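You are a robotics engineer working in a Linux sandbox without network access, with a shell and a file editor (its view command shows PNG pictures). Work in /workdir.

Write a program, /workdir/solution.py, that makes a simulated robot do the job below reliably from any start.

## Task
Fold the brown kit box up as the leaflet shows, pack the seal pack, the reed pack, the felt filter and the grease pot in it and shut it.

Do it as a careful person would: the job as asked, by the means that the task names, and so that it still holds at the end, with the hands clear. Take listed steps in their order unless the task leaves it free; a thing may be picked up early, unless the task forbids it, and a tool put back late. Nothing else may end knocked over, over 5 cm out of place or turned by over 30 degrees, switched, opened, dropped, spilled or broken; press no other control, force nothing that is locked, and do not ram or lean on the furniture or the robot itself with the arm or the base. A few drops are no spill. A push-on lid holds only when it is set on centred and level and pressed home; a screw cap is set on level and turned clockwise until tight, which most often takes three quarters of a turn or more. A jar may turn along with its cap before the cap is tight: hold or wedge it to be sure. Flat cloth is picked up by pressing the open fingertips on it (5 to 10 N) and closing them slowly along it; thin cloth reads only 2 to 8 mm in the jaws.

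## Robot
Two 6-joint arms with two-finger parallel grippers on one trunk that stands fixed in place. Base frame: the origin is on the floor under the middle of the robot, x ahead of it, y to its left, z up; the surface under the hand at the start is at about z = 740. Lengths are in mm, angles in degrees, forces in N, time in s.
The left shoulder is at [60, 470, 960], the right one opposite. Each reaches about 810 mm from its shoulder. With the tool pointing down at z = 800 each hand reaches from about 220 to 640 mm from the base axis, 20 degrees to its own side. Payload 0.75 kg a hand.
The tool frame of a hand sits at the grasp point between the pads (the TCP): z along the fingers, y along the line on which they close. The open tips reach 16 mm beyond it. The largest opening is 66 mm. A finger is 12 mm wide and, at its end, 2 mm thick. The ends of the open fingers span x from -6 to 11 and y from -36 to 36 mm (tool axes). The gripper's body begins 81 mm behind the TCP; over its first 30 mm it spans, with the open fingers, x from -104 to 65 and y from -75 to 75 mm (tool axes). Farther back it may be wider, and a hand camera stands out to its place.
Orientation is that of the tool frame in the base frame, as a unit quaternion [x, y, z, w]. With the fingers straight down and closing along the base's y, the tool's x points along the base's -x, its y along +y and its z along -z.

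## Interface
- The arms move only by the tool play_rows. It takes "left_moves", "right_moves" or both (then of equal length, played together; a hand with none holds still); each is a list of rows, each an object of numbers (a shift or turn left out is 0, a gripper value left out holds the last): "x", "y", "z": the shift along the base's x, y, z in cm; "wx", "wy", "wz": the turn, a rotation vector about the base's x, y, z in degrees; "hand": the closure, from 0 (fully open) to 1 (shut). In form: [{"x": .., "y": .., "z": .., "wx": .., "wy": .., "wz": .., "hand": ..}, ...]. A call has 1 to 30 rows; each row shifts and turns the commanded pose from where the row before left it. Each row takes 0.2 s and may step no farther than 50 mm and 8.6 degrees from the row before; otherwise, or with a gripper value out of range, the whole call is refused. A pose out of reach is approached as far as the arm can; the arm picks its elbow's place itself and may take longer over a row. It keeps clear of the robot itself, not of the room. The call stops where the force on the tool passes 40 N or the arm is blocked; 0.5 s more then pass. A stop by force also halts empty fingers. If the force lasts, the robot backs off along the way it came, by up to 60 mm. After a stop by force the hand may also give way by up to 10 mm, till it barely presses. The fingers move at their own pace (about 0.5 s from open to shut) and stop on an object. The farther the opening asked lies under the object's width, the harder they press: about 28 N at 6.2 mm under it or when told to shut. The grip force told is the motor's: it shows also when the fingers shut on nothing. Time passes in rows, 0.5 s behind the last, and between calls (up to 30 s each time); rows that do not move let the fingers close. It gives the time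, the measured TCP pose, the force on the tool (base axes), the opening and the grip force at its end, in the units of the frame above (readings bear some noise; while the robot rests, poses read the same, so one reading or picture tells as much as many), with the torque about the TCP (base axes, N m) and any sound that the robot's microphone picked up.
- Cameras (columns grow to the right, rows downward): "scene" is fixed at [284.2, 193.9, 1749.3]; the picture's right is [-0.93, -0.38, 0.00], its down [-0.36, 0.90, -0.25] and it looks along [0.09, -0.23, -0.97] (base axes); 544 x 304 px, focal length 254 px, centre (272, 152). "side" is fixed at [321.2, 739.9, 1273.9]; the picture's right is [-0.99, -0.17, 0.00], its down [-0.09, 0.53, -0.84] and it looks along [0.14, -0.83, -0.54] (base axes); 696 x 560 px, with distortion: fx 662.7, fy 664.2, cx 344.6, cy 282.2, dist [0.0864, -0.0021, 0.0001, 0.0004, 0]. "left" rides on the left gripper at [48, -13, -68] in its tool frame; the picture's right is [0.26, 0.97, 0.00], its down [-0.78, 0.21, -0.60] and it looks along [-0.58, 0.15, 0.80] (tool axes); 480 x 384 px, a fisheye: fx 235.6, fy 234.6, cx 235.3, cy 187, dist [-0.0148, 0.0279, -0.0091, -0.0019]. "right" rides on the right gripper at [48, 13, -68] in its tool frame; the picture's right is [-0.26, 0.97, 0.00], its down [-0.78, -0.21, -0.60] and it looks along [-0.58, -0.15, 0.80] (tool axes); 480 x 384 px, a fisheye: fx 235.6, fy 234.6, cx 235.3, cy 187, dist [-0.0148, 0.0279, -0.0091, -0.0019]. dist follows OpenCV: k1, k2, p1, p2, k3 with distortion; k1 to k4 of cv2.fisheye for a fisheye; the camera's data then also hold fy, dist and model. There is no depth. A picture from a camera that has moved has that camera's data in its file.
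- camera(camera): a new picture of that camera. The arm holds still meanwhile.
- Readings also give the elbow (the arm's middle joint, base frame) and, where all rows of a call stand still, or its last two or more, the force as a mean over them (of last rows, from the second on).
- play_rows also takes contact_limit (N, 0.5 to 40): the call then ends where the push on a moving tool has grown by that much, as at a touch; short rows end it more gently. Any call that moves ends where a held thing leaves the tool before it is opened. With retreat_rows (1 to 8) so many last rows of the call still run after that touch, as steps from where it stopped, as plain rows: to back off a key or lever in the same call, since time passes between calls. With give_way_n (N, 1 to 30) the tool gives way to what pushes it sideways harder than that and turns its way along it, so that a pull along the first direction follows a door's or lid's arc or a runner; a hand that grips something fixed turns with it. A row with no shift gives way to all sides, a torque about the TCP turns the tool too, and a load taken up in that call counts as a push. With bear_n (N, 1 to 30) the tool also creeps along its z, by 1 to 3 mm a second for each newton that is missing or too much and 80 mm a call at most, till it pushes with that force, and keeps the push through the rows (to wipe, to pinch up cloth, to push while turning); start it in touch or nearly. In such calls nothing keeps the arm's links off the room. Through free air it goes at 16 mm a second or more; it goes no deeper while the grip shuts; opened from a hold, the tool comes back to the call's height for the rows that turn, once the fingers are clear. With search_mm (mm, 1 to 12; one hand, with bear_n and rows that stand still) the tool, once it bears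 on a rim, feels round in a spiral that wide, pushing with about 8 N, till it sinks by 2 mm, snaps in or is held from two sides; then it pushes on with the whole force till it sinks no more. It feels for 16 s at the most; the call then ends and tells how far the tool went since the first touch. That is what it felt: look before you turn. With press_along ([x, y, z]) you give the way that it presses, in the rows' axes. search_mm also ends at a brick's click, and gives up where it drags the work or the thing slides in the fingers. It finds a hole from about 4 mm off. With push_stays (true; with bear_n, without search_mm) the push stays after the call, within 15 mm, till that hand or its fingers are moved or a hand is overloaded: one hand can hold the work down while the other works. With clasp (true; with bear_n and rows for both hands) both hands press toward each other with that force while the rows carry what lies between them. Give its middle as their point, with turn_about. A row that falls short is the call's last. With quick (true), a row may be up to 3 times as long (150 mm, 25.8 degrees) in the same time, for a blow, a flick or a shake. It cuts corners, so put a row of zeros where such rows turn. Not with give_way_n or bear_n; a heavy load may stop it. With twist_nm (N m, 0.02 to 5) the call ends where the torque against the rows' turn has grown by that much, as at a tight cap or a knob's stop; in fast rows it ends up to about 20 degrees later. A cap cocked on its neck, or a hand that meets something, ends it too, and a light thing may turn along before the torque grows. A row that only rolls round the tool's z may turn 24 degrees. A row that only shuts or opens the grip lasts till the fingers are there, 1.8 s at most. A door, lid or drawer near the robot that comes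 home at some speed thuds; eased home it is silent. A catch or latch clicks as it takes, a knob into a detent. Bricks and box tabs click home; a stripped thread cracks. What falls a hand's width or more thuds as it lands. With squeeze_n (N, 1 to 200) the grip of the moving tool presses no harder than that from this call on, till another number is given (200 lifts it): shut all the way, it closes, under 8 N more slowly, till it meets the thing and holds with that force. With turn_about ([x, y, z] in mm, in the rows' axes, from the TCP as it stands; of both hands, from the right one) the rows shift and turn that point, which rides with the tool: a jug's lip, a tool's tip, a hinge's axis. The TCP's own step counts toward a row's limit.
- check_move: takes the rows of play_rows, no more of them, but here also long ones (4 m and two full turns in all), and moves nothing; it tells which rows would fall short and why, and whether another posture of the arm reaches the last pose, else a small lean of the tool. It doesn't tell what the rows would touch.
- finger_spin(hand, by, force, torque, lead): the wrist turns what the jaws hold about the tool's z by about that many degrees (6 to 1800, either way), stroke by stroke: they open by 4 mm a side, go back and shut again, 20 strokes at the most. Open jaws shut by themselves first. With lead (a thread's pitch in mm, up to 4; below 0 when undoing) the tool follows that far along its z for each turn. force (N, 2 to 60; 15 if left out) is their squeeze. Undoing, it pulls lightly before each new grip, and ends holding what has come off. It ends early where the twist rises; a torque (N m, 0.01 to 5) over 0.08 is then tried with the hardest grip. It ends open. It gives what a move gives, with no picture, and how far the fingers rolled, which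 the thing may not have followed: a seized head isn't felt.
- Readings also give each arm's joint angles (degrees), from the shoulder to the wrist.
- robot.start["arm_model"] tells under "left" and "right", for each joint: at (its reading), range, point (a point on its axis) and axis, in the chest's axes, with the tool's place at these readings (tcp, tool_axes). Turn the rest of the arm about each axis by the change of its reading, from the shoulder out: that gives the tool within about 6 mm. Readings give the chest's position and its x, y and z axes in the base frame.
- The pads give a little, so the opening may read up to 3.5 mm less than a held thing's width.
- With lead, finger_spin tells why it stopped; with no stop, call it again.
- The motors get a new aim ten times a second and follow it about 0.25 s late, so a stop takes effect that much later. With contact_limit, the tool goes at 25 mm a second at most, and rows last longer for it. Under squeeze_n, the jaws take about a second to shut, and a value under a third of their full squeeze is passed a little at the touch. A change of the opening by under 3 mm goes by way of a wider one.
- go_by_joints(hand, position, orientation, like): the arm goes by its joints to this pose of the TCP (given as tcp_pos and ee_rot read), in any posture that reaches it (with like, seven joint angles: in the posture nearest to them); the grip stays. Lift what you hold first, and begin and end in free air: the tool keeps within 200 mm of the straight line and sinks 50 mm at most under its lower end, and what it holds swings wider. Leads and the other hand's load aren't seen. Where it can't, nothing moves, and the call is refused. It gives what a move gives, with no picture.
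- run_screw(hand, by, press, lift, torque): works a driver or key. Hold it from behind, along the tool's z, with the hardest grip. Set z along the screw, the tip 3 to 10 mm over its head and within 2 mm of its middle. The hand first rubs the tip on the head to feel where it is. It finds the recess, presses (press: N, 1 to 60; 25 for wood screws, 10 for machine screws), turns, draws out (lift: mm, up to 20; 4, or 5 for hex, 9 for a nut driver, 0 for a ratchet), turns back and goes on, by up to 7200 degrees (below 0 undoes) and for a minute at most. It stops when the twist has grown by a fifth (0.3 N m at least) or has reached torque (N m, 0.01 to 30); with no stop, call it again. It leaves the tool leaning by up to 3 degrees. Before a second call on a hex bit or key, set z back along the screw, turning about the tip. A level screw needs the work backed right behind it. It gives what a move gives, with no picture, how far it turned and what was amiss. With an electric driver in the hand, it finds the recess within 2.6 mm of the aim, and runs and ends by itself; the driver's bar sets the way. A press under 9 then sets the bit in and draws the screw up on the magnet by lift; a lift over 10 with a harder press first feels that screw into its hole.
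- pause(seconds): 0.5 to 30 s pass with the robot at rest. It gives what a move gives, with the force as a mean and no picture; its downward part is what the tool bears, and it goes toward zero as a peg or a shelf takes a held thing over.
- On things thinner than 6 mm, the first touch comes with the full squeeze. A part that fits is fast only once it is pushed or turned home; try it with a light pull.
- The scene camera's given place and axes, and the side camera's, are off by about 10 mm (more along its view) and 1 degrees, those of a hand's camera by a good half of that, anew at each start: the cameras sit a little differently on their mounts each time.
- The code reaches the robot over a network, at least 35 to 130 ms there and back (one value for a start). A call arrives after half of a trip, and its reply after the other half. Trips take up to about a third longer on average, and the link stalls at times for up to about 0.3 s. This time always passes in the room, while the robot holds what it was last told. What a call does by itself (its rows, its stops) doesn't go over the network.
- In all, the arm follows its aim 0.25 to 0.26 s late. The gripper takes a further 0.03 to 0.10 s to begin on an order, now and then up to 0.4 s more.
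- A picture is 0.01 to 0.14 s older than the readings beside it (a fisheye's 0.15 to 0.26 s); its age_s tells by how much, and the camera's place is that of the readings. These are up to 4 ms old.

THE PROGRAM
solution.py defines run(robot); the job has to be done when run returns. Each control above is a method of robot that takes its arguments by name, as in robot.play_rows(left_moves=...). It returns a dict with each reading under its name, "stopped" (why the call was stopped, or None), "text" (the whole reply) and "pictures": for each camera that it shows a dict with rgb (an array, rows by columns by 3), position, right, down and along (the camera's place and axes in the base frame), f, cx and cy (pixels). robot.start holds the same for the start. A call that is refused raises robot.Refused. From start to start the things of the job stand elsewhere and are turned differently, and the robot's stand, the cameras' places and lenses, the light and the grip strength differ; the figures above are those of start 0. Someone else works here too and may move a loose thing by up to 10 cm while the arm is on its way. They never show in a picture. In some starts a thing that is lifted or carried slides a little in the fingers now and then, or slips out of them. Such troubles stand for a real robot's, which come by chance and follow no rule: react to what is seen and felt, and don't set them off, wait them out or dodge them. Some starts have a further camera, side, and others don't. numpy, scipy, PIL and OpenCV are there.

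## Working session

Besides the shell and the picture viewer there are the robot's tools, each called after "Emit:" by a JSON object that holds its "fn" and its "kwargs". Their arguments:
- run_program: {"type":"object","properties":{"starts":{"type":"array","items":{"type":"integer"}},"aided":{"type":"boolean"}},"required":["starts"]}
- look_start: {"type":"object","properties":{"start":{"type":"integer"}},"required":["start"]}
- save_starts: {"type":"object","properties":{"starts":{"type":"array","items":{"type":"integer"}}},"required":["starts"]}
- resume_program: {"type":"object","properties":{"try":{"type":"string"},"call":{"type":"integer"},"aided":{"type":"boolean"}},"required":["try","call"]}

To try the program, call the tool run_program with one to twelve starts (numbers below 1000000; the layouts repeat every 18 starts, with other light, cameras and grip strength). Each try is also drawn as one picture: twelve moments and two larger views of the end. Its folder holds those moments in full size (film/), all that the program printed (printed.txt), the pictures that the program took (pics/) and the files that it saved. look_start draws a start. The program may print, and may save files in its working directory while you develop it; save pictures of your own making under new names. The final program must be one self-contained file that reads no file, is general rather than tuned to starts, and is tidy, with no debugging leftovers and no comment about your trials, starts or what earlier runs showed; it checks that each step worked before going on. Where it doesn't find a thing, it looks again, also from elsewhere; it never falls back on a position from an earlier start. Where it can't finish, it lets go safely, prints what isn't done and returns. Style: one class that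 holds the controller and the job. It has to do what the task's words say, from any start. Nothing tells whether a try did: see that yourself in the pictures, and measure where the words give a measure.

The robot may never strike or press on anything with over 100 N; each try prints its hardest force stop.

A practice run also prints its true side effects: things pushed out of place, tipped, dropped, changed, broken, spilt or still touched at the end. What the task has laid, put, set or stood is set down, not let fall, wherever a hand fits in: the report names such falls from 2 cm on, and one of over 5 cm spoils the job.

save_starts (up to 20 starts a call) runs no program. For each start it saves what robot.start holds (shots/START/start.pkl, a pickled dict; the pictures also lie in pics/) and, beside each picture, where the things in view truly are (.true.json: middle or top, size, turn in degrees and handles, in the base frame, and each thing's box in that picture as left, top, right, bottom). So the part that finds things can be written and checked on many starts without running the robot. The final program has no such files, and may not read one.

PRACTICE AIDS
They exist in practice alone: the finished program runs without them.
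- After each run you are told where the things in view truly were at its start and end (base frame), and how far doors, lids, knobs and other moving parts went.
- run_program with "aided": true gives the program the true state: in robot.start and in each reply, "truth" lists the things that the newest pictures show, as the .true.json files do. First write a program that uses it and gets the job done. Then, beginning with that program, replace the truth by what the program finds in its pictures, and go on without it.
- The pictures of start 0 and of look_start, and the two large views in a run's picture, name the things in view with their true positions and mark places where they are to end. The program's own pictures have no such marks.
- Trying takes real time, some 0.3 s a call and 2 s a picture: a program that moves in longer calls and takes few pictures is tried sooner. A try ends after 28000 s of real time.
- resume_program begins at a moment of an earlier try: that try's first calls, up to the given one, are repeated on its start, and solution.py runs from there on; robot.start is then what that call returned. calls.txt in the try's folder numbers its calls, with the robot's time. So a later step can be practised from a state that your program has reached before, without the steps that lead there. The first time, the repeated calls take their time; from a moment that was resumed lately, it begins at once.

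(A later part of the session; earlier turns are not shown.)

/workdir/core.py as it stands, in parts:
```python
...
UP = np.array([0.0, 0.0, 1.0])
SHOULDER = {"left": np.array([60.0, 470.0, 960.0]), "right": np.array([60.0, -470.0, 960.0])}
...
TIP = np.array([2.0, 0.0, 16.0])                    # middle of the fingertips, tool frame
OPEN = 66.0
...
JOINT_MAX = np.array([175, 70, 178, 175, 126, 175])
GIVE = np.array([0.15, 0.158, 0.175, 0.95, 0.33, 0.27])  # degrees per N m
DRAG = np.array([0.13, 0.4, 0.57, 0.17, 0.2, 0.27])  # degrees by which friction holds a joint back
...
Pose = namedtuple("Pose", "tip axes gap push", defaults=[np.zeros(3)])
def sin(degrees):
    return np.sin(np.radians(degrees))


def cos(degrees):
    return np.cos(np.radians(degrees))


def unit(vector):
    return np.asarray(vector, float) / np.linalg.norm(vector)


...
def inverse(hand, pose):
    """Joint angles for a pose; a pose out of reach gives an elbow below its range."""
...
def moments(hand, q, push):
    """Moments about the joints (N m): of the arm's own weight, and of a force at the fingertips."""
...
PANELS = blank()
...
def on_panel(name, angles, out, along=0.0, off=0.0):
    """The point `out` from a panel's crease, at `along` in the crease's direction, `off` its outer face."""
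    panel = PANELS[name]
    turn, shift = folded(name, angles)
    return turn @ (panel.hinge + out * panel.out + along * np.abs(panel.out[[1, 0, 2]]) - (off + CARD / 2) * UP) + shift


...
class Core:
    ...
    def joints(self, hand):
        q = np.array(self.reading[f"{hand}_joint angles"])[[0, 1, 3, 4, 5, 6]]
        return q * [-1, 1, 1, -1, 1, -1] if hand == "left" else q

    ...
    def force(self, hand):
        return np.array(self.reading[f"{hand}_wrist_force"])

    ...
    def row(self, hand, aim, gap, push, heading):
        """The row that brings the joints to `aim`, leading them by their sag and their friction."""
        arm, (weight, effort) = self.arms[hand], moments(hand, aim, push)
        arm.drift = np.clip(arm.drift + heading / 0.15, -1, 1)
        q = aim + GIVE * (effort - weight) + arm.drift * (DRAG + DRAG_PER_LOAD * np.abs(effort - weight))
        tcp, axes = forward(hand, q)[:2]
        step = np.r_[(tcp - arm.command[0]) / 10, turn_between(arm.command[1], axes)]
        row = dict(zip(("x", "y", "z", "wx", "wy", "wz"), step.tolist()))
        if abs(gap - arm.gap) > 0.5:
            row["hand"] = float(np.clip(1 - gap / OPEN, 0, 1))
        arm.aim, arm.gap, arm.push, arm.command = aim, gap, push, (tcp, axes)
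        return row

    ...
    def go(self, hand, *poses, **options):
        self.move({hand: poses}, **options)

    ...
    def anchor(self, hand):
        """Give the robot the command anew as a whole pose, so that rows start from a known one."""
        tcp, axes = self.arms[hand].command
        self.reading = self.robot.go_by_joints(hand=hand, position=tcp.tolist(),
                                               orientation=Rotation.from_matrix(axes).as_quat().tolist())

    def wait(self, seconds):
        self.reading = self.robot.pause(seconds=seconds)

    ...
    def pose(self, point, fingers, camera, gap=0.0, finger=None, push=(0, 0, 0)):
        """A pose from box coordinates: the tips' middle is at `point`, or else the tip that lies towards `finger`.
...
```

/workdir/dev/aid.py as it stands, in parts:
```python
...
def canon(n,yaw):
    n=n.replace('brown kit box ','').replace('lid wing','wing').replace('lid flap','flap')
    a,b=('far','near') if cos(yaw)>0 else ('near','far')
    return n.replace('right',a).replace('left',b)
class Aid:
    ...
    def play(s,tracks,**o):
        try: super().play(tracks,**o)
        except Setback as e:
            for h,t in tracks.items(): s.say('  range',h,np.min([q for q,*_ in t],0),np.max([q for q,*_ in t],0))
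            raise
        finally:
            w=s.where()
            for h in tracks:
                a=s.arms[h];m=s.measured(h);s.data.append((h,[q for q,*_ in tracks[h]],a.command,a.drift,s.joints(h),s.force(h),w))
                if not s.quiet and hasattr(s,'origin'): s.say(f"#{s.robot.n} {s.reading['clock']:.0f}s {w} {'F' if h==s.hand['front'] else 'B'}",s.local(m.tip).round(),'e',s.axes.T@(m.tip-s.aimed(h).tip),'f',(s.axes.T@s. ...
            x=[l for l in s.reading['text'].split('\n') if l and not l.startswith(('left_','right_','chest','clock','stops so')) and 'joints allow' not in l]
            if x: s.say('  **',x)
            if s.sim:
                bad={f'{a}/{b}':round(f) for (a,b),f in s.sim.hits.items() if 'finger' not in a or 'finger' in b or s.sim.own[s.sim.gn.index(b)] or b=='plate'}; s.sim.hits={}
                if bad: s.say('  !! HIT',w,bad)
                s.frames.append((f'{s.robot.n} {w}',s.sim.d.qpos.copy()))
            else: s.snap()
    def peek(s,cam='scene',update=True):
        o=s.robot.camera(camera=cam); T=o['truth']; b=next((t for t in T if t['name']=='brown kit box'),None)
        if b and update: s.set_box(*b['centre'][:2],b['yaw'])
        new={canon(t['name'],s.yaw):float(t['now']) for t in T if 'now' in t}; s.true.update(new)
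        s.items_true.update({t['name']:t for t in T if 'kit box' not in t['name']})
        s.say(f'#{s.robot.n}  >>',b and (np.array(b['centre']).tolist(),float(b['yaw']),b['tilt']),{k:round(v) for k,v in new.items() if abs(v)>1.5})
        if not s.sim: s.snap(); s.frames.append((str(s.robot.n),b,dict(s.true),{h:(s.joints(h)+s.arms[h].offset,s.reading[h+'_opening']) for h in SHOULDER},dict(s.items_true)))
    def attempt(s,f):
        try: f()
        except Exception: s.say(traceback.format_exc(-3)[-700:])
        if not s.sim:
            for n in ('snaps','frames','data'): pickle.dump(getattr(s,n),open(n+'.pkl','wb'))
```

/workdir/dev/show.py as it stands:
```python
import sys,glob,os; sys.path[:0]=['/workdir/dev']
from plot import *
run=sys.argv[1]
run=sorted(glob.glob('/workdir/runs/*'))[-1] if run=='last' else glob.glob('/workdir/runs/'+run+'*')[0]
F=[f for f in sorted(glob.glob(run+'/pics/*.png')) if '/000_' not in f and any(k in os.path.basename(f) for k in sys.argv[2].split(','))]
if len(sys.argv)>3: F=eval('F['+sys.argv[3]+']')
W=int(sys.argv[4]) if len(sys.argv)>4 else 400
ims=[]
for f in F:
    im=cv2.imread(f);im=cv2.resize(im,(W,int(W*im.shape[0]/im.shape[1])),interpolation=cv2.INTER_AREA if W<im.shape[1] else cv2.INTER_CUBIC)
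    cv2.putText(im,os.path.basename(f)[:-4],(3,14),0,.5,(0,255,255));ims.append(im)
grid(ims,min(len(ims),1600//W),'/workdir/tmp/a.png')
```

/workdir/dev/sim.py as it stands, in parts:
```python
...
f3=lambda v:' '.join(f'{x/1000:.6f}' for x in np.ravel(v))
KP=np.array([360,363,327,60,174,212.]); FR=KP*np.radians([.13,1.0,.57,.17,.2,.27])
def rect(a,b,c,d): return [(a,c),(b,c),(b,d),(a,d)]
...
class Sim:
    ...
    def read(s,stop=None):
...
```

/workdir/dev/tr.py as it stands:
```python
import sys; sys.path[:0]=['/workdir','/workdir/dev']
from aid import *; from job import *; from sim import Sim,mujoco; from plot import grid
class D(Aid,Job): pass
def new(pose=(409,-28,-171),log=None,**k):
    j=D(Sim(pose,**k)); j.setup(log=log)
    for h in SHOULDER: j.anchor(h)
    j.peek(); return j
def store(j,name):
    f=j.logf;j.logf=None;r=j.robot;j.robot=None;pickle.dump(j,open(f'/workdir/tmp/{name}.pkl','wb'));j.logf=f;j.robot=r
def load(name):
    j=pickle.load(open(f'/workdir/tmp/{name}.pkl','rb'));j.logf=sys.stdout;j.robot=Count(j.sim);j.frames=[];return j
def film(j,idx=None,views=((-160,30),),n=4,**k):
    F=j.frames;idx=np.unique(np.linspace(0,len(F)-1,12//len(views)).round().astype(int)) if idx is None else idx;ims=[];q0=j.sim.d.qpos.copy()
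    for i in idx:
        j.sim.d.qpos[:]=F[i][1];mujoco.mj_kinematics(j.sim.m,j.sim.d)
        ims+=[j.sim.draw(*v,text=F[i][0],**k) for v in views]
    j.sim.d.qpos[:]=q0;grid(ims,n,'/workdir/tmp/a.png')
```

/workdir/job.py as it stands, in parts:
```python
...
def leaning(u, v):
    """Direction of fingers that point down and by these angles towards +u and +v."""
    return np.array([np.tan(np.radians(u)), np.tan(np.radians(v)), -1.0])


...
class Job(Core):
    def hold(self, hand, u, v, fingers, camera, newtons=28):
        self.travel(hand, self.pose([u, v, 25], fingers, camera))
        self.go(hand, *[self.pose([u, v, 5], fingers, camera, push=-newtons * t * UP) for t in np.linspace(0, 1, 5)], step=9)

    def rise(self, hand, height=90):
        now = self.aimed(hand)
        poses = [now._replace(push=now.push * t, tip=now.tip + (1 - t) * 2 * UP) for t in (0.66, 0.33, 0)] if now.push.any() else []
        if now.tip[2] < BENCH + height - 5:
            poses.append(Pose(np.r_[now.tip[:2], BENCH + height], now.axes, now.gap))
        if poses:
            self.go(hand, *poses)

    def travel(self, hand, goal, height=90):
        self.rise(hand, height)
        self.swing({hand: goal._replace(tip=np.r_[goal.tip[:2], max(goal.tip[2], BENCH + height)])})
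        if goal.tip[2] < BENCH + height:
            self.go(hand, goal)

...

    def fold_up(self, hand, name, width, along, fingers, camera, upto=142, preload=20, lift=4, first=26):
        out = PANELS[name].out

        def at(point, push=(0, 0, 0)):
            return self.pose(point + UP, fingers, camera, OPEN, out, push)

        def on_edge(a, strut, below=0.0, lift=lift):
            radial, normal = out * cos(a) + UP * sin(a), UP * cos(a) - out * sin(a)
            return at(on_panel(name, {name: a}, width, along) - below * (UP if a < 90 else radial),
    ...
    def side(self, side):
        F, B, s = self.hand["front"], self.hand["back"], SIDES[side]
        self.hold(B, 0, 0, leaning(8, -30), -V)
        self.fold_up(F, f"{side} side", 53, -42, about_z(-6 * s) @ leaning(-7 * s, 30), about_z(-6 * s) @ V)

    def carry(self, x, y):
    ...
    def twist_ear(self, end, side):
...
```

```bash
cd /workdir && python3 - <<'E'
s=open('core.py').read()
s=s.replace('''        if abs(gap - arm.gap) > 0.5:
            row["hand"] = float(np.clip(1 - gap / OPEN, 0, 1))
        arm.aim, arm.gap, arm.push, arm.command = aim, gap, push, (tcp, axes)''','''        if abs(gap - arm.gap) > 3.2:
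            arm.gap, row["hand"] = gap, float(np.clip(1 - gap / OPEN, 0, 1))
        arm.aim, arm.push, arm.command = aim, push, (tcp, axes)''')
open('core.py','w').write(s)
E
cat >> job.py <<'E'

    def raise_end(self, hand, name, width, fingers, upto=92, first=22):
        out = PANELS[name].out
        def at(point, push=(0, 0, 0)):
            return self.pose(point + UP, fingers, -U, OPEN, out, push)
        def on_edge(a, strut, below=0.0):
            radial, normal = out * cos(a) + UP * sin(a), UP * cos(a) - out * sin(a)
            along_finger = unit(fingers) if a < 60 else -radial
            return at(on_panel(name, {name: a}, width) + below * along_finger, 280 / width * min(1, a / 8) * normal - strut * radial)
        edge = on_panel(name, {}, width)
        def engage(preload):
            self.go(hand, at(edge + 10 * out + 12 * UP), at(edge + 10 * out), at(edge + 10 * out, -5 * UP), step=7)
            self.go(hand, *[at(edge, -4 * UP - push * out) for push in (3, preload / 2, preload)], step=3.5)
        self.travel(hand, at(edge + 10 * out + 25 * UP))
        engage(10)
        self.go(hand, *[on_edge(a, 10) for a in first * np.linspace(0, 1, 9) ** 1.3], step=12)
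        self.peek(hand)
        self.go(hand, on_edge(first, 0), at(edge + 10 * out + width * sin(first) * UP))
        self.peek(hand)
        engage(8)
        self.go(hand, *[on_edge(a, np.interp(a, [20, 50], [8, 0]), np.interp(a, [7, 50], [10, 18])) for a in np.linspace(6, upto, 16)], step=14)
        self.peek(hand)
        self.wait(6)
        self.go(hand, *[on_edge(a, 0, 18) for a in (75, 60, 45)], at(on_panel(name, {name: 40}, width + 15)))
        self.peek(hand)

    def roll(self):
        F = self.hand["front"]
        def at(wall, roll, off=0, push=0, gap=None):
            angles = {"front wall": wall, "wall top": roll / 2, "inner wall": roll / 2}
            point = on_panel("inner wall", angles, 38, 0, off)
            tilt = min(48, (180 - roll) * 0.44)
            if gap is None:
                gap = OPEN if roll < 80 else min(OPEN, (point[1] + 83) / cos(tilt))
            return self.pose(point, leaning(0, tilt), -U, gap, V, push * (on_panel("inner wall", angles, 38, 0, off - 1) - point))
        self.go(F, at(42, 0, 28))
        self.go(F, *[at(a, 0, push=2) for a in np.linspace(45, 90, 6)], step=14)
        self.peek(F)
        for A in ((10, 90), (100, 140), (145, 170)):
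            self.go(F, *[at(90, a, push=6) for a in np.arange(A[0], A[1] + 1, 8)], step=8)
            self.peek(F); self.peek('side')
        self.go(F, *[at(90, 180)._replace(gap=0)] * 5)
        self.peek(F); self.peek('side')
        self.go(F, *[at(90, 180)._replace(gap=40)] * 3)
        self.rise(F)
        self.peek(F); self.peek('side')

    def front(self):
        self.hold(self.hand["back"], 0, 52, leaning(8, -33), -V, 24)
        self.raise_end(self.hand["front"], "front wall", 112, leaning(0, 28))
        self.roll()
E
cat > /tmp/t.py <<'E'
import sys; sys.path[:0]=['/workdir/dev']
from tr import *
j=load('ears')
def f():
    j.front(); store(j,'front')
j.attempt(f); film(j)
E
python3 /tmp/t.py | cut -c1-220 | uniq -f1
cat > mk.py <<'E'
import sys
res=sys.argv[1]; body=sys.argv[2]
setup=f"resume=('{res.split(':')[0]}',{res.split(':')[1]})" if ':' in res else f"OFF[{res}]"
pre='' if ':' in res else "        for h in SHOULDER: j.anchor(h)\n        j.peek()\n"
open('solution.py','w').write(f'''import sys; sys.path[:0]=['/workdir','/workdir/dev']
from aid import *; from job import *
class D(Aid,Job): pass
def run(robot):
    j=D(robot); j.setup({setup})
    def f():
{pre}        F,B=j.hand['front'],j.hand['back']
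        {body}
    j.attempt(f)
''')
E
python3 mk.py 027_start12:71 "j.front()"
```

```text
#10  >> ([447.9, 51.3, 741.4], -179.9, 0) {'near side': 84, 'near front ear': 83, 'far side': 83, 'far front ear': 83, 'front wall': 17, 'wall top': 6, 'inner wall': 6}
#12  >> ([447.9, 51.3, 741.4], -179.9, 0) {'near side': 84, 'near front ear': 83, 'far side': 83, 'far front ear': 83, 'front wall': 5}
#16  >> ([448.0, 51.1, 741.4], -179.9, 0) {'near side': 83, 'near front ear': 90, 'far side': 82, 'far front ear': 90, 'front wall': 89, 'wall top': 4, 'inner wall': 3}
#19  >> ([448.0, 51.1, 741.4], -179.9, 0) {'near side': 83, 'near front ear': 84, 'far side': 83, 'far front ear': 84, 'front wall': 50}
#22  >> ([448.0, 51.1, 741.4], -179.9, 0) {'near side': 84, 'near front ear': 83, 'far side': 83, 'far front ear': 83, 'front wall': 49}
  !! HIT roll:161 {'left cam/inner wall': 18}
#24  >> ([448.1, 51.0, 741.4], -179.9, 0) {'near side': 82, 'near front ear': 87, 'far side': 82, 'far front ear': 87, 'front wall': 76, 'wall top': -2, 'inner wall': -2}
  !! HIT roll:161 {'left cam/inner wall': 27}
#27  >> ([448.3, 50.8, 741.3], 180.0, 0) {'near side': 82, 'near front ear': 89, 'far side': 82, 'far front ear': 89, 'front wall': 88}
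  !! HIT roll:161 {'left cam/inner wall': 31}
#30  >> ([448.4, 50.7, 741.3], 179.9, 0) {'near side': 83, 'near front ear': 90, 'far side': 82, 'far front ear': 90, 'front wall': 90, 'wall top': 4, 'inner wall': 4}
  range left [-41.1  44.8  73.6  -4.5  55.2 -41. ] [-39.9  46.5  77.1   0.   59.9 -37.4]
  ** ["the force on the tool passed its limit {'left': array([-7.6, 12.5, 33.9]), 'right': array([ 1.2, -2.3, 25.2])}"]
  !! HIT roll:163 {'left cam/inner wall': 43}
Traceback (most recent call last):
  File "/workdir/core.py", line 232, in move
    self.play(tracks, **options)
    ~~~~~~~~~^^^^^^^^^^^^^^^^^^^
  File "/workdir/dev/aid.py", line 31, in play
    try: super().play(tracks,**o)
         ~~~~~~~~~~~~^^^^^^^^^^^^
  File "/workdir/core.py", line 217, in play
    raise Setback(f"a move was stopped: {self.reading['stopped']}")
core.Setback: a move was stopped: the force on the tool passed its limit {'left': array([-7.6, 12.5, 33.9]), 'right': array([ 1.2, -2.3, 25.2])}
```

Emit:
{"fn": "resume_program", "kwargs": {"try": "027_start12", "call": 71, "aided": true}}

```text
start 12: the program ran to its end; ended at 256 s after 29 calls; force stops 0; side effects: kit box is still touched; kit box front is still touched; kit box inner is still touched; picture: runs/028_start12/film.png
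truly, at the start (base frame, mm): brown kit box middle [409.0, -28.0, 741.0], turned -171.0 degrees; seal pack middle [495.0, 354.0, 750.0], turned -125.0 degrees; brown kit box inside top [409.0, -30.0, 743.0], turned -171.0 degrees; reed pack middle [653.0, 356.0, 749.0], turned -38.0 degrees; felt filter middle [459.0, -431.0, 750.0], turned 19.0 degrees; grease pot middle [387.0, -447.0, 750.0], turned -8.0 degrees; brown kit box inner wall middle [383.0, 137.0, 741.0], turned to -0.0 degrees (shut 90.0, open 0.0); brown kit box wall top middle [388.0, 108.0, 741.0], turned to -0.0 degrees (shut 90.0, open 0.0); brown kit box front wall middle [392.0, 79.0, 741.0], turned to -0.0 degrees (shut 90.0, open 0.0); brown kit box right front ear middle [276.0, 59.0, 741.0], turned to -0.0 degrees (shut 90.0, open 0.0); brown kit box right back ear middle [309.0, -153.0, 741.0], turned to 0.0 degrees (shut 90.0, open 0.0); brown kit box right side middle [292.0, -47.0, 741.0], turned to 0.0 degrees (shut 90.0, open 0.0); brown kit box left front ear middle [509.0, 96.0, 741.0], turned to -0.0 degrees (shut 90.0, open 0.0); brown kit box right lid wing middle [337.0, -257.0, 741.0], turned to 0.0 degrees (shut 90.0, open 0.0); brown kit box back wall middle [426.0, -135.0, 741.0], turned to -0.0 degrees (shut 90.0, open 0.0); brown kit box lid middle [442.0, -237.0, 741.0], turned to 0.0 degrees (shut 90.0, open 0.0)
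truly, at the end (base frame, mm): brown kit box middle [449.0, 48.0, 741.0], turned -180.0 degrees; seal pack middle [495.0, 354.0, 750.0], turned -125.0 degrees; brown kit box inside top [449.0, 46.0, 743.0], turned -180.0 degrees; reed pack middle [653.0, 356.0, 749.0], turned -38.0 degrees; felt filter middle [459.0, -431.0, 750.0], turned 19.0 degrees; grease pot middle [387.0, -447.0, 750.0], turned -8.0 degrees; brown kit box front wall middle [449.0, 130.0, 768.0], turned to 89.1 degrees (shut 90.0, open 0.0); brown kit box wall top middle [449.0, 130.0, 798.0], turned to 5.9 degrees (shut 90.0, open 0.0); brown kit box inner wall middle [449.0, 125.0, 827.0], turned to 5.4 degrees (shut 90.0, open 0.0); brown kit box back wall middle [450.0, -60.0, 742.0], turned to 0.2 degrees (shut 90.0, open 0.0); brown kit box left front ear middle [517.0, 127.0, 774.0], turned to 89.4 degrees (shut 90.0, open 0.0); brown kit box right front ear middle [382.0, 126.0, 773.0], turned to 89.4 degrees (shut 90.0, open 0.0); brown kit box right back ear middle [354.0, -60.0, 768.0], turned to -0.4 degrees (shut 90.0, open 0.0); brown kit box left back ear middle [548.0, -59.0, 767.0], turned to -1.0 degrees (shut 90.0, open 0.0); brown kit box right side middle [353.0, 47.0, 768.0], turned to 80.2 degrees (shut 90.0, open 0.0); brown kit box left side middle [546.0, 49.0, 768.0], turned to 77.9 degrees (shut 90.0, open 0.0)
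truly, parts that move: brown kit box inner wall turns from 90 (shut) to 0 (open) degrees: -0 at the start, -0.7 to 6.3 on the way, 5.4 at the end; brown kit box wall top turns from 90 (shut) to 0 (open) degrees: -0 at the start, -1 to 7.2 on the way, 5.9 at the end; brown kit box front wall turns from 90 (shut) to 0 (open) degrees: -0 at the start, -0 to 89.1 on the way, 89.1 at the end; brown kit box right front ear turns from 90 (shut) to 0 (open) degrees: -0 at the start, -14.9 to 140.3 on the way, 89.4 at the end; brown kit box right back ear turns from 90 (shut) to 0 (open) degrees: 0 at the start, -14.8 to 0.1 on the way, -0.4 at the end; brown kit box right side turns from 90 (shut) to 0 (open) degrees: 0 at the start, 0 to 141.8 on the way, 80.2 at the end; brown kit box left front ear turns from 90 (shut) to 0 (open) degrees: -0 at the start, -4.6 to 144.1 on the way, 89.4 at the end; brown kit box right lid wing turns from 90 (shut) to 0 (open) degrees: 0 at the start, 0 to 0 on the way, 0 at the end
```

```bash
cd /workdir && ./L | grep -v -e travel -e rise: ; python3 dev/show.py last side -5: 520
```

```text
#75 213s hold:15 B [ 0. 50.  7.] e [ 0.1 -1.8  2.3] f [-3.  4. 22.] g0
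#78 221s engage:133 F [  -0. -176.   13.] e [-0.5 -1.4 -3.4] f [-0. -1.  9.] g65
#79 222s engage:134 F [   1. -164.   13.] e [ 0.9  0.3 -3.4] f [ -7. -10.   5.] g66
#80 225s raise_end:137 F [   1. -148.   59.] e [ 0.8  8.8 -0. ] f [-1. -2. -6.] g66
#81  >> ([449.0, 48.0, 741.0], -180.0, 0) {'far front ear': 86, 'near side': 82, 'near front ear': 84, 'far side': 78}
#82 226s raise_end:139 F [  -1. -173.   57.] e [-0.7  1.4 -1.7] f [ 9.  3. -4.] g66
#83  >> ([449.0, 48.0, 741.0], -180.0, 0) {'near side': 82, 'far side': 78, 'far front ear': 86, 'near front ear': 84}
#84 229s engage:133 F [  -2. -175.   13.] e [-1.7 -0.3 -3.1] f [-3. -1.  6.] g65
#85 231s engage:134 F [   1. -163.   13.] e [ 0.6  1.6 -3.3] f [-5. -6.  5.] g66
#86 235s raise_end:142 F [  0. -49. 109.] e [ 0.2  1.7 -2.8] f [-9. -8.  1.] g66
#87  >> ([449.0, 48.0, 741.0], -180.0, 0) {'inner wall': 6, 'wall top': 7, 'front wall': 87, 'near side': 81, 'far front ear': 89, 'far side': 78, 'near front ear': 89}
#89 244s raise_end:145 F [  -0. -149.   96.] e [-0.2  1.4 -2.8] f [ 8.  5. -4.] g66
#90  >> ([449.0, 48.0, 741.0], -180.0, 0) {'front wall': 49, 'near side': 81, 'far side': 78, 'far front ear': 86, 'near front ear': 84}
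#91 246s roll:157 F [  -2. -194.   22.] e [-2.1  2.3  1.8] f [-2.  1. 11.] g65
#92 249s roll:158 F [   1. -103.   72.] e [ 0.6  1.8 -2.4] f [-7. -5.  4.] g66
#93  >> ([449.0, 48.0, 741.0], -180.0, 0) {'front wall': 52, 'far front ear': 86, 'near front ear': 84, 'near side': 81, 'far side': 78}
#94 252s roll:161 F [  0. -66.  35.] e [ 0.2 -5.4 -7.2] f [-2. -5. -3.] g60
#95  >> ([449.0, 48.0, 741.0], -180.0, 0) {'front wall': 73, 'far front ear': 86, 'near front ear': 86, 'near side': 80, 'far side': 78}
#96  >> ([449.0, 48.0, 741.0], -180.0, 0) {'front wall': 73, 'far front ear': 86, 'near front ear': 86, 'near side': 80, 'far side': 78}
#97 254s roll:161 F [  2. -69.  21.] e [ 1.9 -3.  -2.5] f [-8. -9.  6.] g35
#98  >> ([449.0, 48.0, 741.0], -180.0, 0) {'front wall': 86, 'wall top': 6, 'inner wall': 5, 'far front ear': 89, 'near front ear': 89, 'near side': 80, 'far side': 78}
#99  >> ([449.0, 48.0, 741.0], -180.0, 0) {'front wall': 86, 'wall top': 6, 'inner wall': 5, 'far front ear': 89, 'near front ear': 89, 'near side': 80, 'far side': 78}
  range left [-42.9  41.2  76.5 -13.2  43.4 -37.1] [-39.4  44.8  84.5   2.3  53.7 -23. ]
#100 256s roll:161 F [  3. -76.  20.] e [0. 0. 0.] f [7. 7. 6.] g17
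  ** ['stopped in row 5 (left hand): the held thing left the tool; the commanded pose is now the measured one']
Traceback (most recent call last):
  File "/workdir/core.py", line 232, in move
    self.play(tracks, **options)
    ~~~~~~~~~^^^^^^^^^^^^^^^^^^^
  File "/workdir/dev/aid.py", line 31, in play
    try: super().play(tracks,**o)
         ~~~~~~~~~~~~^^^^^^^^^^^^
  File "/workdir/core.py", line 217, in play
    raise Setback(f"a move was stopped: {self.reading['stopped']}")
core.Setback: a move was stopped: stopped in row 5 (left hand): the held thing left the tool; the commanded pose is now the measured one
```

View /workdir/tmp/a.png

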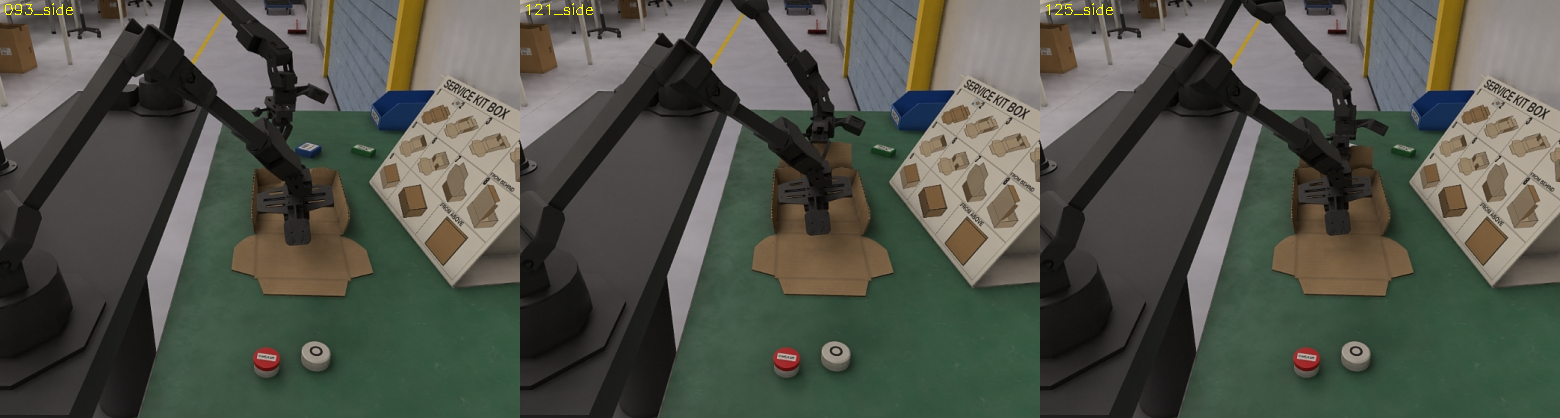

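```bash
cd /workdir && cat > dev/jd.py <<'E'
import sys,pickle,glob; sys.path[:0]=['/workdir','/workdir/dev']
from core import *
np.set_printoptions(precision=2,suppress=True,linewidth=200)
D=pickle.load(open(glob.glob(f'/workdir/runs/{sys.argv[1]}*')[0]+'/data.pkl','rb'))
for h,tr,cmd,dr,q,f,w in D:
    if not any(k in w for k in sys.argv[2].split(',')): continue
    qc=inverse(h,Pose(cmd[0]+cmd[1]@TIP,cmd[1],0)); wt,e=moments(h,q,-f)
    print(w,h,'q-aim',q-tr[-1],'drift',dr,'tau',(qc-q)/GIVE+wt,'Jf',e[:3])
E
python3 dev/jd.py 028 engage,raise_end; python3 dev/jd.py 027 engage:48,fold_up:53
```

```text
engage:133 left q-aim [ 0.11  0.38  0.1  -0.14 -0.26  0.08] drift [ 1.    1.    0.65 -1.   -1.    1.  ] tau [0.16 5.56 2.69 0.23 0.13 0.71] Jf [-0.32  3.85  1.82]
engage:134 left q-aim [-0.02  0.53 -0.15 -0.35 -0.44 -0.11] drift [-1.    1.   -1.    0.88 -1.   -1.  ] tau [-4.53  4.28 -3.23 -0.47  0.83 -0.6 ] Jf [-1.95  0.09 -3.4 ]
raise_end:137 left q-aim [-0.57  0.64 -0.67 -1.71 -0.14  0.34] drift [-1. -1. -1.  1.  1. -1.] tau [ -0.96 -11.39  -0.78   0.72   0.96  -2.3 ] Jf [-0.22 -2.98 -2.28]
raise_end:139 left q-aim [-0.22  0.18  0.12 -0.21 -0.37 -0.1 ] drift [ 1. -1.  1. -1.  1.  1.] tau [ 2.35 -8.28  2.58  0.04  1.71  1.39] Jf [-1.08 -0.31  2.86]
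engage:133 left q-aim [-0.02  0.33  0.21 -0.32 -0.18  0.13] drift [ 1.    1.    0.65 -1.   -1.    1.  ] tau [ 1.02  5.9   2.07  0.42 -0.11  0.52] Jf [0.49 2.08 0.1 ]
engage:134 left q-aim [-0.15  0.58 -0.25 -0.43 -0.36 -0.36] drift [-1.    1.   -1.    0.83 -1.   -1.  ] tau [-2.93  4.04 -2.31 -0.16  0.56  0.33] Jf [-0.86  0.87 -1.84]
raise_end:142 left q-aim [-0.2   0.45 -0.24  0.12 -0.28 -0.5 ] drift [-1.  1. -1.  1.  1. -1.] tau [-0.47  4.94 -2.36 -0.28  1.26  0.85] Jf [ 0.06 -0.89 -3.72]
raise_end:145 left q-aim [-0.13  0.45 -0.11 -0.25 -0.16  0.52] drift [ 1. -1.  1.  1.  1.  1.] tau [ 1.75 -9.99  3.89  0.44  1.09 -0.91] Jf [-0.34 -0.75  2.38]
engage:48 left q-aim [ 0.28 -0.06  0.74 -0.74 -0.17  0.94] drift [-1. -1.  1. -1. -1.  1.] tau [-13.05   0.73   4.7   -0.83   3.72  -2.46] Jf [-6.87  3.35  5.53]
fold_up:53 left q-aim [ 0.63  1.19  0.12 -1.09 -0.02  0.81] drift [-1. -1.  1.  1.  1. -1.] tau [-15.23  -6.48   8.46  -0.09   4.45  -3.95] Jf [-7.64  2.05  6.98]
engage:48 left q-aim [ 0.2   0.02  0.6  -0.61 -0.21  0.75] drift [-1. -1.  1. -1. -1.  1.] tau [-10.5   -0.81   4.6   -0.61   3.1   -1.75] Jf [-5.1   2.06  3.97]
engage:48 left q-aim [-0.3   0.4  -0.39  0.35  0.23 -0.35] drift [ 1.  1. -1.  1.  1. -1.] tau [10.62  4.19 -5.81 -0.2  -4.37  0.26] Jf [ 5.15  0.9  -7.62]
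fold_up:53 left q-aim [-0.71  1.28 -0.47  0.38 -0.47 -0.59] drift [ 1. -1. -1.  1.  1. -1.] tau [ 13.24 -15.22  -4.85   0.04  -2.11   1.17] Jf [ 5.34 -5.13 -6.53]
engage:48 left q-aim [-0.2   0.35 -0.25  0.47  0.15 -0.44] drift [ 1.  1. -1.  1.  1. -1.] tau [ 8.45  4.69 -5.47 -0.29 -3.26  0.61] Jf [ 3.7   1.09 -6.9 ]
```

```bash
cd /workdir && python3 - <<'E'
s=open('core.py').read()
s=s.replace('GIVE = np.array([0.15,','GIVE = np.array([0.29,')
open('core.py','w').write(s)
s=open('dev/sim.py').read()
s=s.replace('KP=np.array([360,','KP=np.array([198,')
open('dev/sim.py','w').write(s)
s=open('dev/aid.py').read()
s=s.replace("s.joints(h),s.force(h),w))","s.joints(h),np.r_[s.force(h),s.reading[h+'_ft_torque']],w))")
open('dev/aid.py','w').write(s)
s=open('job.py').read()
s=s[:s.index("    def raise_end")].replace("preload=20","preload=16")+'''    def front(self):
        hand, name, width = self.hand["front"], "front wall", 112
        self.hold(self.hand["back"], 0, 52, leaning(8, -33), -V, 24)
        out, fingers, first = PANELS[name].out, leaning(0, 20), 24
        def at(point, push=(0, 0, 0)):
            return self.pose(point + UP, fingers, -U, OPEN, out, push)
        def on_edge(a, strut):
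            radial, normal = out * cos(a) + UP * sin(a), UP * cos(a) - out * sin(a)
            return at(on_panel(name, {name: a}, width), 280 / width * min(1, a / 8) * normal - strut * radial)
        edge = on_panel(name, {}, width)
        self.travel(hand, at(edge + 10 * out + 25 * UP))
        self.go(hand, at(edge + 10 * out + 12 * UP), at(edge + 10 * out), at(edge + 10 * out, -5 * UP), step=7)
        self.go(hand, *[at(edge, -4 * UP - push * out) for push in (3, 6, 11)], step=3.5)
        self.go(hand, *[on_edge(a, 11) for a in first * np.linspace(0, 1, 9) ** 1.5], step=12)
        self.peek(hand)
        self.go(hand, on_edge(first, 0), at(edge + 14 * out + width * sin(first) * UP))
        self.peek(hand)

        def under(a, off=0, strut=0, push=2):
            radial, normal = out * cos(a) + UP * sin(a), UP * cos(a) - out * sin(a)
            point = on_panel(name, {name: a}, np.interp(a, [0, 60], [108, 98])) + off * out
            return self.pose(point + UP, leaning(0, np.interp(a, [0, 30], [36, 48])), -U, push=push * normal - strut * radial)
        self.go(hand, under(20, 30, push=0), under(20, 30, push=0), under(0, 16, push=0), step=10)
        self.go(hand, *[under(a, strut=np.interp(a, [10, 40], [4, 0])) for a in np.linspace(0, 90, 16)], step=14)
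        self.peek(hand)
        F = hand
        def at(roll, push=0):
            angles = {"front wall": 90, "wall top": roll / 2, "inner wall": roll / 2}
            point = on_panel("inner wall", angles, 38)
            tilt = min(48, (180 - roll) * 0.44)
            gap = min(OPEN, roll * 1.5) if roll < 80 else min(OPEN, (point[1] + 83) / cos(tilt))
            return self.pose(point, leaning(0, tilt), -U, gap, V, push * (on_panel("inner wall", angles, 38, 0, - 1) - point))
        for A in ((2, 50), (58, 90), (98, 140), (145, 170)):
            self.go(F, *[at(a, push=6) for a in np.arange(A[0], A[1] + 1, 8)], step=12)
            self.peek(F)
        self.go(F, *[at(180)._replace(gap=0)] * 5)
        self.peek(F)
        self.go(F, *[at(180)._replace(gap=40)] * 3)
        self.rise(F)
        self.peek(F); self.peek('side')
'''
open('job.py','w').write(s)
E
cat > /tmp/t0.py <<'E'
import sys; sys.path[:0]=['/workdir/dev']
from tr import *
j=new(mu=.7,mub=.7); j.quiet=1
def f():
    j.side('far'); j.carry(434,50); j.side('near'); store(j,'sides'); j.frames=[]
    j.hold(j.hand['back'], 0, 100, leaning(8, -30), -V, 15); j.twist_ear('front','far'); j.twist_ear('front','near'); store(j,'ears')
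j.attempt(f)
E
python3 /tmp/t0.py | tail -1;python3 /tmp/t.py | cut -c1-220 | uniq -f1
```

```text
#70  >> ([442.5, 49.8, 741.5], -179.4, 0) {'near side': 84, 'near front ear': 83, 'far side': 84, 'far front ear': 83}
#10  >> ([443.2, 50.3, 741.4], -179.5, 0) {'near side': 84, 'near front ear': 83, 'far side': 84, 'far front ear': 83, 'front wall': 19, 'wall top': 7, 'inner wall': 6}
#12  >> ([443.2, 50.3, 741.4], -179.5, 0) {'near side': 84, 'near front ear': 83, 'far side': 84, 'far front ear': 83, 'front wall': 6}
  range left [-24.7  29.2 102.9 -70.3  40.7  24.3] [-12.9  36.9 110.5 -59.8  50.1  41.2]
  ** ["the force on the tool passed its limit {'left': array([-16.6,  21.6,  31.7]), 'right': array([-0.2, -0.1, 25.3])}"]
Traceback (most recent call last):
  File "/workdir/core.py", line 232, in move
    self.play(tracks, **options)
    ~~~~~~~~~^^^^^^^^^^^^^^^^^^^
  File "/workdir/dev/aid.py", line 31, in play
    try: super().play(tracks,**o)
         ~~~~~~~~~~~~^^^^^^^^^^^^
  File "/workdir/core.py", line 217, in play
    raise Setback(f"a move was stopped: {self.reading['stopped']}")
core.Setback: a move was stopped: the force on the tool passed its limit {'left': array([-16.6,  21.6,  31.7]), 'right': array([-0.2, -0.1, 25.3])}
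```

```bash
cd /workdir && python3 - <<'E'
s=open('job.py').read()
s=s.replace('''            point = on_panel(name, {name: a}, np.interp(a, [0, 60], [108, 98])) + off * out
            return self.pose(point + UP, leaning(0, np.interp(a, [0, 30], [36, 48])), -U,''','''            tilt = np.interp(a, [6, 30], [36, 48])
            slope = max(a, 90 - (tilt - 22))
            point = on_panel(name, {name: a}, width) + (off + 2) * out - np.interp(a, [30, 60], [11, 14]) * (out * cos(slope) + UP * sin(slope))
            return self.pose(point + UP, leaning(0, tilt), -U,''').replace("under(0, 16, push=0)","under(6, 16, push=0)").replace("np.linspace(0, 90, 16)","np.linspace(6, 90, 16)")
open('job.py','w').write(s)
E
python3 /tmp/t.py | cut -c1-220 | uniq -f1
```

```text
#10  >> ([443.2, 50.3, 741.4], -179.5, 0) {'near side': 84, 'near front ear': 83, 'far side': 84, 'far front ear': 83, 'front wall': 19, 'wall top': 7, 'inner wall': 6}
#12  >> ([443.2, 50.3, 741.4], -179.5, 0) {'near side': 84, 'near front ear': 83, 'far side': 84, 'far front ear': 83, 'front wall': 6}
#15  >> ([443.2, 50.2, 741.4], -179.5, 0) {'near side': 83, 'near front ear': 89, 'far side': 83, 'far front ear': 89, 'front wall': 86, 'wall top': 4, 'inner wall': 4}
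#17  >> ([443.2, 50.1, 741.4], -179.5, 0) {'near side': 83, 'near front ear': 95, 'far side': 83, 'far front ear': 95, 'front wall': 91, 'wall top': 38, 'inner wall': 7}
#19  >> ([443.2, 50.1, 741.4], -179.5, 0) {'near side': 85, 'near front ear': 99, 'far side': 85, 'far front ear': 99, 'front wall': 91, 'wall top': 63, 'inner wall': 19}
#21  >> ([443.3, 50.1, 741.4], -179.5, 0) {'near side': 87, 'near front ear': 89, 'far side': 87, 'far front ear': 89, 'front wall': 88, 'wall top': 69, 'inner wall': 69}
#23  >> ([443.3, 50.2, 741.4], -179.5, 0) {'near side': 88, 'near front ear': 90, 'far side': 88, 'far front ear': 90, 'front wall': 89, 'wall top': 71, 'inner wall': 96}
  ** ['a click']
#25  >> ([443.1, 50.4, 741.4], -179.4, 0) {'near side': 90, 'near front ear': 90, 'far side': 90, 'far front ear': 90, 'front wall': 90, 'wall top': 90, 'inner wall': 90}
```

Emit:
{"fn": "resume_program", "kwargs": {"try": "027_start12", "call": 71, "aided": true}}

```text
start 12: the program ran to its end; ended at 246 s after 29 calls; force stops 0; side effects: kit box is still touched; picture: runs/029_start12/film.png
truly, at the start (base frame, mm): brown kit box middle [409.0, -28.0, 741.0], turned -171.0 degrees; seal pack middle [495.0, 354.0, 750.0], turned -125.0 degrees; brown kit box inside top [409.0, -30.0, 743.0], turned -171.0 degrees; reed pack middle [653.0, 356.0, 749.0], turned -38.0 degrees; felt filter middle [459.0, -431.0, 750.0], turned 19.0 degrees; grease pot middle [387.0, -447.0, 750.0], turned -8.0 degrees; brown kit box inner wall middle [383.0, 137.0, 741.0], turned to -0.0 degrees (shut 90.0, open 0.0); brown kit box wall top middle [388.0, 108.0, 741.0], turned to -0.0 degrees (shut 90.0, open 0.0); brown kit box front wall middle [392.0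, 79.0, 741.0], turned to -0.0 degrees (shut 90.0, open 0.0); brown kit box right front ear middle [276.0, 59.0, 741.0], turned to -0.0 degrees (shut 90.0, open 0.0); brown kit box right back ear middle [309.0, -153.0, 741.0], turned to 0.0 degrees (shut 90.0, open 0.0); brown kit box right side middle [292.0, -47.0, 741.0], turned to 0.0 degrees (shut 90.0, open 0.0); brown kit box left front ear middle [509.0, 96.0, 741.0], turned to -0.0 degrees (shut 90.0, open 0.0); brown kit box right lid wing middle [337.0, -257.0, 741.0], turned to 0.0 degrees (shut 90.0, open 0.0); brown kit box back wall middle [426.0, -135.0, 741.0], turned to -0.0 degrees (shut 90.0, open 0.0); brown kit box lid middle [442.0, -237.0, 741.0], turned to 0.0 degrees (shut 90.0, open 0.0)
truly, at the end (base frame, mm): brown kit box middle [449.0, 48.0, 741.0], turned -180.0 degrees; seal pack middle [495.0, 354.0, 750.0], turned -125.0 degrees; brown kit box inside top [449.0, 46.0, 743.0], turned -180.0 degrees; reed pack middle [653.0, 356.0, 749.0], turned -38.0 degrees; felt filter middle [459.0, -431.0, 750.0], turned 19.0 degrees; grease pot middle [387.0, -447.0, 750.0], turned -8.0 degrees; brown kit box back wall middle [450.0, -61.0, 741.0], turned to 0.1 degrees (shut 90.0, open 0.0); brown kit box left front ear middle [517.0, 128.0, 774.0], turned to 85.9 degrees (shut 90.0, open 0.0); brown kit box right front ear middle [382.0, 129.0, 772.0], turned to 83.5 degrees (shut 90.0, open 0.0); brown kit box right back ear middle [354.0, -60.0, 768.0], turned to -0.4 degrees (shut 90.0, open 0.0); brown kit box left back ear middle [547.0, -59.0, 767.0], turned to -1.0 degrees (shut 90.0, open 0.0); brown kit box front wall middle [448.0, 156.0, 742.0], turned to 0.1 degrees (shut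 90.0, open 0.0); brown kit box right side middle [354.0, 47.0, 768.0], turned to 81.5 degrees (shut 90.0, open 0.0); brown kit box left side middle [546.0, 48.0, 768.0], turned to 77.9 degrees (shut 90.0, open 0.0); brown kit box wall top middle [448.0, 186.0, 742.0], turned to 0.1 degrees (shut 90.0, open 0.0); brown kit box inner wall middle [448.0, 215.0, 742.0], turned to 0.3 degrees (shut 90.0, open 0.0)
truly, parts that move: brown kit box inner wall turns from 90 (shut) to 0 (open) degrees: -0 at the start, -0 to 0.3 on the way, 0.3 at the end; brown kit box wall top turns from 90 (shut) to 0 (open) degrees: -0 at the start, -0 to 0.1 on the way, 0.1 at the end; brown kit box front wall turns from 90 (shut) to 0 (open) degrees: -0 at the start, -0 to 0.3 on the way, 0.1 at the end; brown kit box right front ear turns from 90 (shut) to 0 (open) degrees: -0 at the start, -0 to 83.6 on the way, 83.5 at the end; brown kit box right back ear turns from 90 (shut) to 0 (open) degrees: 0 at the start, -0.5 to 0 on the way, -0.4 at the end; brown kit box right side turns from 90 (shut) to 0 (open) degrees: 0 at the start, 0 to 81.5 on the way, 81.5 at the end; brown kit box left front ear turns from 90 (shut) to 0 (open) degrees: -0 at the start, -0 to 85.9 on the way, 85.9 at the end; brown kit box right lid wing turns from 90 (shut) to 0 (open) degrees: 0 at the start, 0 to 0 on the way, 0 at the end
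```

```bash
cd /workdir && ./L | grep -v -e travel -e rise: 
```

```text
#75 213s hold:15 B [ 1. 50.  8.] e [ 1.5 -2.5  2.6] f [-4.  3. 20.] g0
#78 220s front:134 F [  -1. -174.    9.] e [-1.  -1.4 -3.3] f [ 1. -0. 10.] g65
#79 222s front:135 F [  -1. -162.    9.] e [-1.1  0.8 -3.3] f [ -7. -14.   5.] g66
#80 224s front:136 F [  -3. -140.   58.] e [-2.8 13.8 -0.1] f [-2. -1. -6.] g66
#81  >> ([449.0, 47.0, 741.0], -180.0, 0) {'far front ear': 86, 'near front ear': 84, 'near side': 82, 'far side': 78}
#82 226s front:138 F [  -1. -176.   55.] e [-1.1  0.6 -2.8] f [10.  5. -4.] g66
#83  >> ([449.0, 48.0, 741.0], -180.0, 0) {'near side': 82, 'far side': 78, 'far front ear': 86, 'near front ear': 84}
#84 228s front:147 F [   1. -208.    0.] e [ 0.8 -0.1 -1.7] f [-8. -3.  3.] g0
#85 233s front:148 F [ -0. -82.  97.] e [-0.   2.6 -3.3] f [-9. -5.  2.] g0
#86  >> ([449.0, 48.0, 741.0], -180.0, 0) {'far front ear': 86, 'near front ear': 84, 'near side': 82, 'far side': 78}
#87 235s front:158 F [ -2. -69.  60.] e [-1.8  3.8 -1.9] f [-7. -5.  4.] g63
#88  >> ([449.0, 48.0, 741.0], -180.0, 0) {'far front ear': 86, 'near front ear': 84, 'near side': 82, 'far side': 78}
#89 237s front:158 F [ -2. -60.  37.] e [-1.8  0.4 -6. ] f [-3. -4. -1.] g60
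#90  >> ([449.0, 48.0, 741.0], -180.0, 0) {'far front ear': 86, 'near front ear': 84, 'near side': 82, 'far side': 78}
#91 239s front:158 F [  0. -71.  17.] e [ 0.4 -5.6 -7.3] f [-10.  -8.   2.] g36
#92  >> ([449.0, 48.0, 741.0], -180.0, 0) {'far front ear': 86, 'near front ear': 84, 'near side': 82, 'far side': 78}
#93 241s front:158 F [  3. -81.  13.] e [ 3.4 -6.6 -4.6] f [-10.  -8.   2.] g17
#94  >> ([449.0, 48.0, 741.0], -180.0, 0) {'far front ear': 86, 'near front ear': 84, 'near side': 82, 'far side': 78}
#95 243s front:160 F [  1. -77.  14.] e [ 1.   0.9 -3. ] f [-10.  -9.   2.] g0
#96  >> ([449.0, 48.0, 741.0], -180.0, 0) {'far front ear': 86, 'near front ear': 84, 'near side': 82, 'far side': 78}
#97 244s front:162 F [  1. -77.  14.] e [ 1.   0.9 -3. ] f [-9. -9.  2.] g40
#99  >> ([449.0, 48.0, 741.0], -180.0, 0) {'far front ear': 86, 'near front ear': 84, 'near side': 82, 'far side': 78}
#100  >> ([449.0, 48.0, 741.0], -180.0, 0) {'far front ear': 86, 'near front ear': 84, 'near side': 82, 'far side': 78}
```

```bash
cd /workdir && cat >> job.py <<'E'

    def probe(self, tilt, along, P):
        hand, name, width = self.hand["front"], "front wall", 112
        out, fingers, first = PANELS[name].out, leaning(0, tilt), 24
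        def at(point, push=(0, 0, 0)):
            return self.pose(point + UP, fingers, -U, OPEN, out, push)
        def on_edge(a, strut):
            radial, normal = out * cos(a) + UP * sin(a), UP * cos(a) - out * sin(a)
            return at(on_panel(name, {name: a}, width, along), 280 / width * min(1, a / 8) * normal - strut * radial)
        edge = on_panel(name, {}, width, along)
        self.travel(hand, at(edge + 10 * out + 25 * UP), 70)
        self.go(hand, at(edge + 10 * out + 12 * UP), at(edge + 10 * out), at(edge + 10 * out, -5 * UP), step=7)
        for push in range(2, P+1, 3):
            self.go(hand, at(edge, -4 * UP - push * out), step=3.5)
        self.peek(hand)
        for a in (0, .3, .6, 1, 2, 4, 7):
            self.go(hand, on_edge(a, push), step=12)
        self.peek(hand)
E
python3 mk.py 027_start12:71 "j.hold(B, 0, 52, leaning(8, -33), -V, 24); j.probe(20,0,17); j.probe(20,50,11)"
python3 - <<'E'
s=open('/workdir/dev/aid.py').read()
s=s.replace("new={canon(t['name'],s.yaw):float(t['now']) for t in T if 'now' in t}; s.true.update(new)","new={canon(t['name'],s.yaw):float(t['now']) for t in T if 'now' in t}; old=dict(s.true); s.true.update(new)").replace("if abs(v)>1.5})","if abs(v-old.get(k,0))>.7})")
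open('/workdir/dev/aid.py','w').write(s)
E
```

```text
(no output)
```

Emit:
{"fn": "resume_program", "kwargs": {"try": "027_start12", "call": 71, "aided": true}}

```text
start 12: the program ran to its end; ended at 253 s after 39 calls; force stops 0; side effects: kit box is still touched; picture: runs/030_start12/film.png
truly, at the start (base frame, mm): brown kit box middle [409.0, -28.0, 741.0], turned -171.0 degrees; seal pack middle [495.0, 354.0, 750.0], turned -125.0 degrees; brown kit box inside top [409.0, -30.0, 743.0], turned -171.0 degrees; reed pack middle [653.0, 356.0, 749.0], turned -38.0 degrees; felt filter middle [459.0, -431.0, 750.0], turned 19.0 degrees; grease pot middle [387.0, -447.0, 750.0], turned -8.0 degrees; brown kit box inner wall middle [383.0, 137.0, 741.0], turned to -0.0 degrees (shut 90.0, open 0.0); brown kit box wall top middle [388.0, 108.0, 741.0], turned to -0.0 degrees (shut 90.0, open 0.0); brown kit box front wall middle [392.0, 79.0, 741.0], turned to -0.0 degrees (shut 90.0, open 0.0); brown kit box right front ear middle [276.0, 59.0, 741.0], turned to -0.0 degrees (shut 90.0, open 0.0); brown kit box right back ear middle [309.0, -153.0, 741.0], turned to 0.0 degrees (shut 90.0, open 0.0); brown kit box right side middle [292.0, -47.0, 741.0], turned to 0.0 degrees (shut 90.0, open 0.0); brown kit box left front ear middle [509.0, 96.0, 741.0], turned to -0.0 degrees (shut 90.0, open 0.0); brown kit box right lid wing middle [337.0, -257.0, 741.0], turned to 0.0 degrees (shut 90.0, open 0.0); brown kit box back wall middle [426.0, -135.0, 741.0], turned to -0.0 degrees (shut 90.0, open 0.0); brown kit box lid middle [442.0, -237.0, 741.0], turned to 0.0 degrees (shut 90.0, open 0.0)
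truly, at the end (base frame, mm): brown kit box middle [452.0, 45.0, 741.0], turned 179.0 degrees; seal pack middle [495.0, 354.0, 750.0], turned -125.0 degrees; brown kit box inside top [452.0, 44.0, 743.0], turned 179.0 degrees; reed pack middle [653.0, 356.0, 749.0], turned -38.0 degrees; felt filter middle [459.0, -431.0, 750.0], turned 19.0 degrees; grease pot middle [387.0, -447.0, 750.0], turned -8.0 degrees; brown kit box back wall middle [450.0, -63.0, 742.0], turned to 0.3 degrees (shut 90.0, open 0.0); brown kit box inner wall middle [456.0, 212.0, 752.0], turned to 5.9 degrees (shut 90.0, open 0.0); brown kit box wall top middle [456.0, 183.0, 745.0], turned to 6.2 degrees (shut 90.0, open 0.0); brown kit box left front ear middle [523.0, 124.0, 774.0], turned to 85.8 degrees (shut 90.0, open 0.0); brown kit box front wall middle [455.0, 154.0, 743.0], turned to 2.6 degrees (shut 90.0, open 0.0); brown kit box right back ear middle [354.0, -60.0, 768.0], turned to -0.4 degrees (shut 90.0, open 0.0); brown kit box left back ear middle [548.0, -64.0, 767.0], turned to -1.0 degrees (shut 90.0, open 0.0); brown kit box right side middle [357.0, 48.0, 768.0], turned to 81.5 degrees (shut 90.0, open 0.0); brown kit box left side middle [550.0, 43.0, 768.0], turned to 77.9 degrees (shut 90.0, open 0.0); brown kit box right front ear middle [388.0, 128.0, 772.0], turned to 83.5 degrees (shut 90.0, open 0.0)
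truly, parts that move: brown kit box inner wall turns from 90 (shut) to 0 (open) degrees: -0 at the start, -0.2 to 9 on the way, 5.9 at the end; brown kit box wall top turns from 90 (shut) to 0 (open) degrees: -0 at the start, -0.4 to 9 on the way, 6.2 at the end; brown kit box front wall turns from 90 (shut) to 0 (open) degrees: -0 at the start, -0 to 2.6 on the way, 2.6 at the end; brown kit box right front ear turns from 90 (shut) to 0 (open) degrees: -0 at the start, -0 to 83.6 on the way, 83.5 at the end; brown kit box right back ear turns from 90 (shut) to 0 (open) degrees: 0 at the start, -0.5 to 0 on the way, -0.4 at the end; brown kit box right side turns from 90 (shut) to 0 (open) degrees: 0 at the start, 0 to 81.5 on the way, 81.5 at the end; brown kit box left front ear turns from 90 (shut) to 0 (open) degrees: -0 at the start, -0 to 85.9 on the way, 85.8 at the end; brown kit box right lid wing turns from 90 (shut) to 0 (open) degrees: 0 at the start, 0 to 0 on the way, 0 at the end
```

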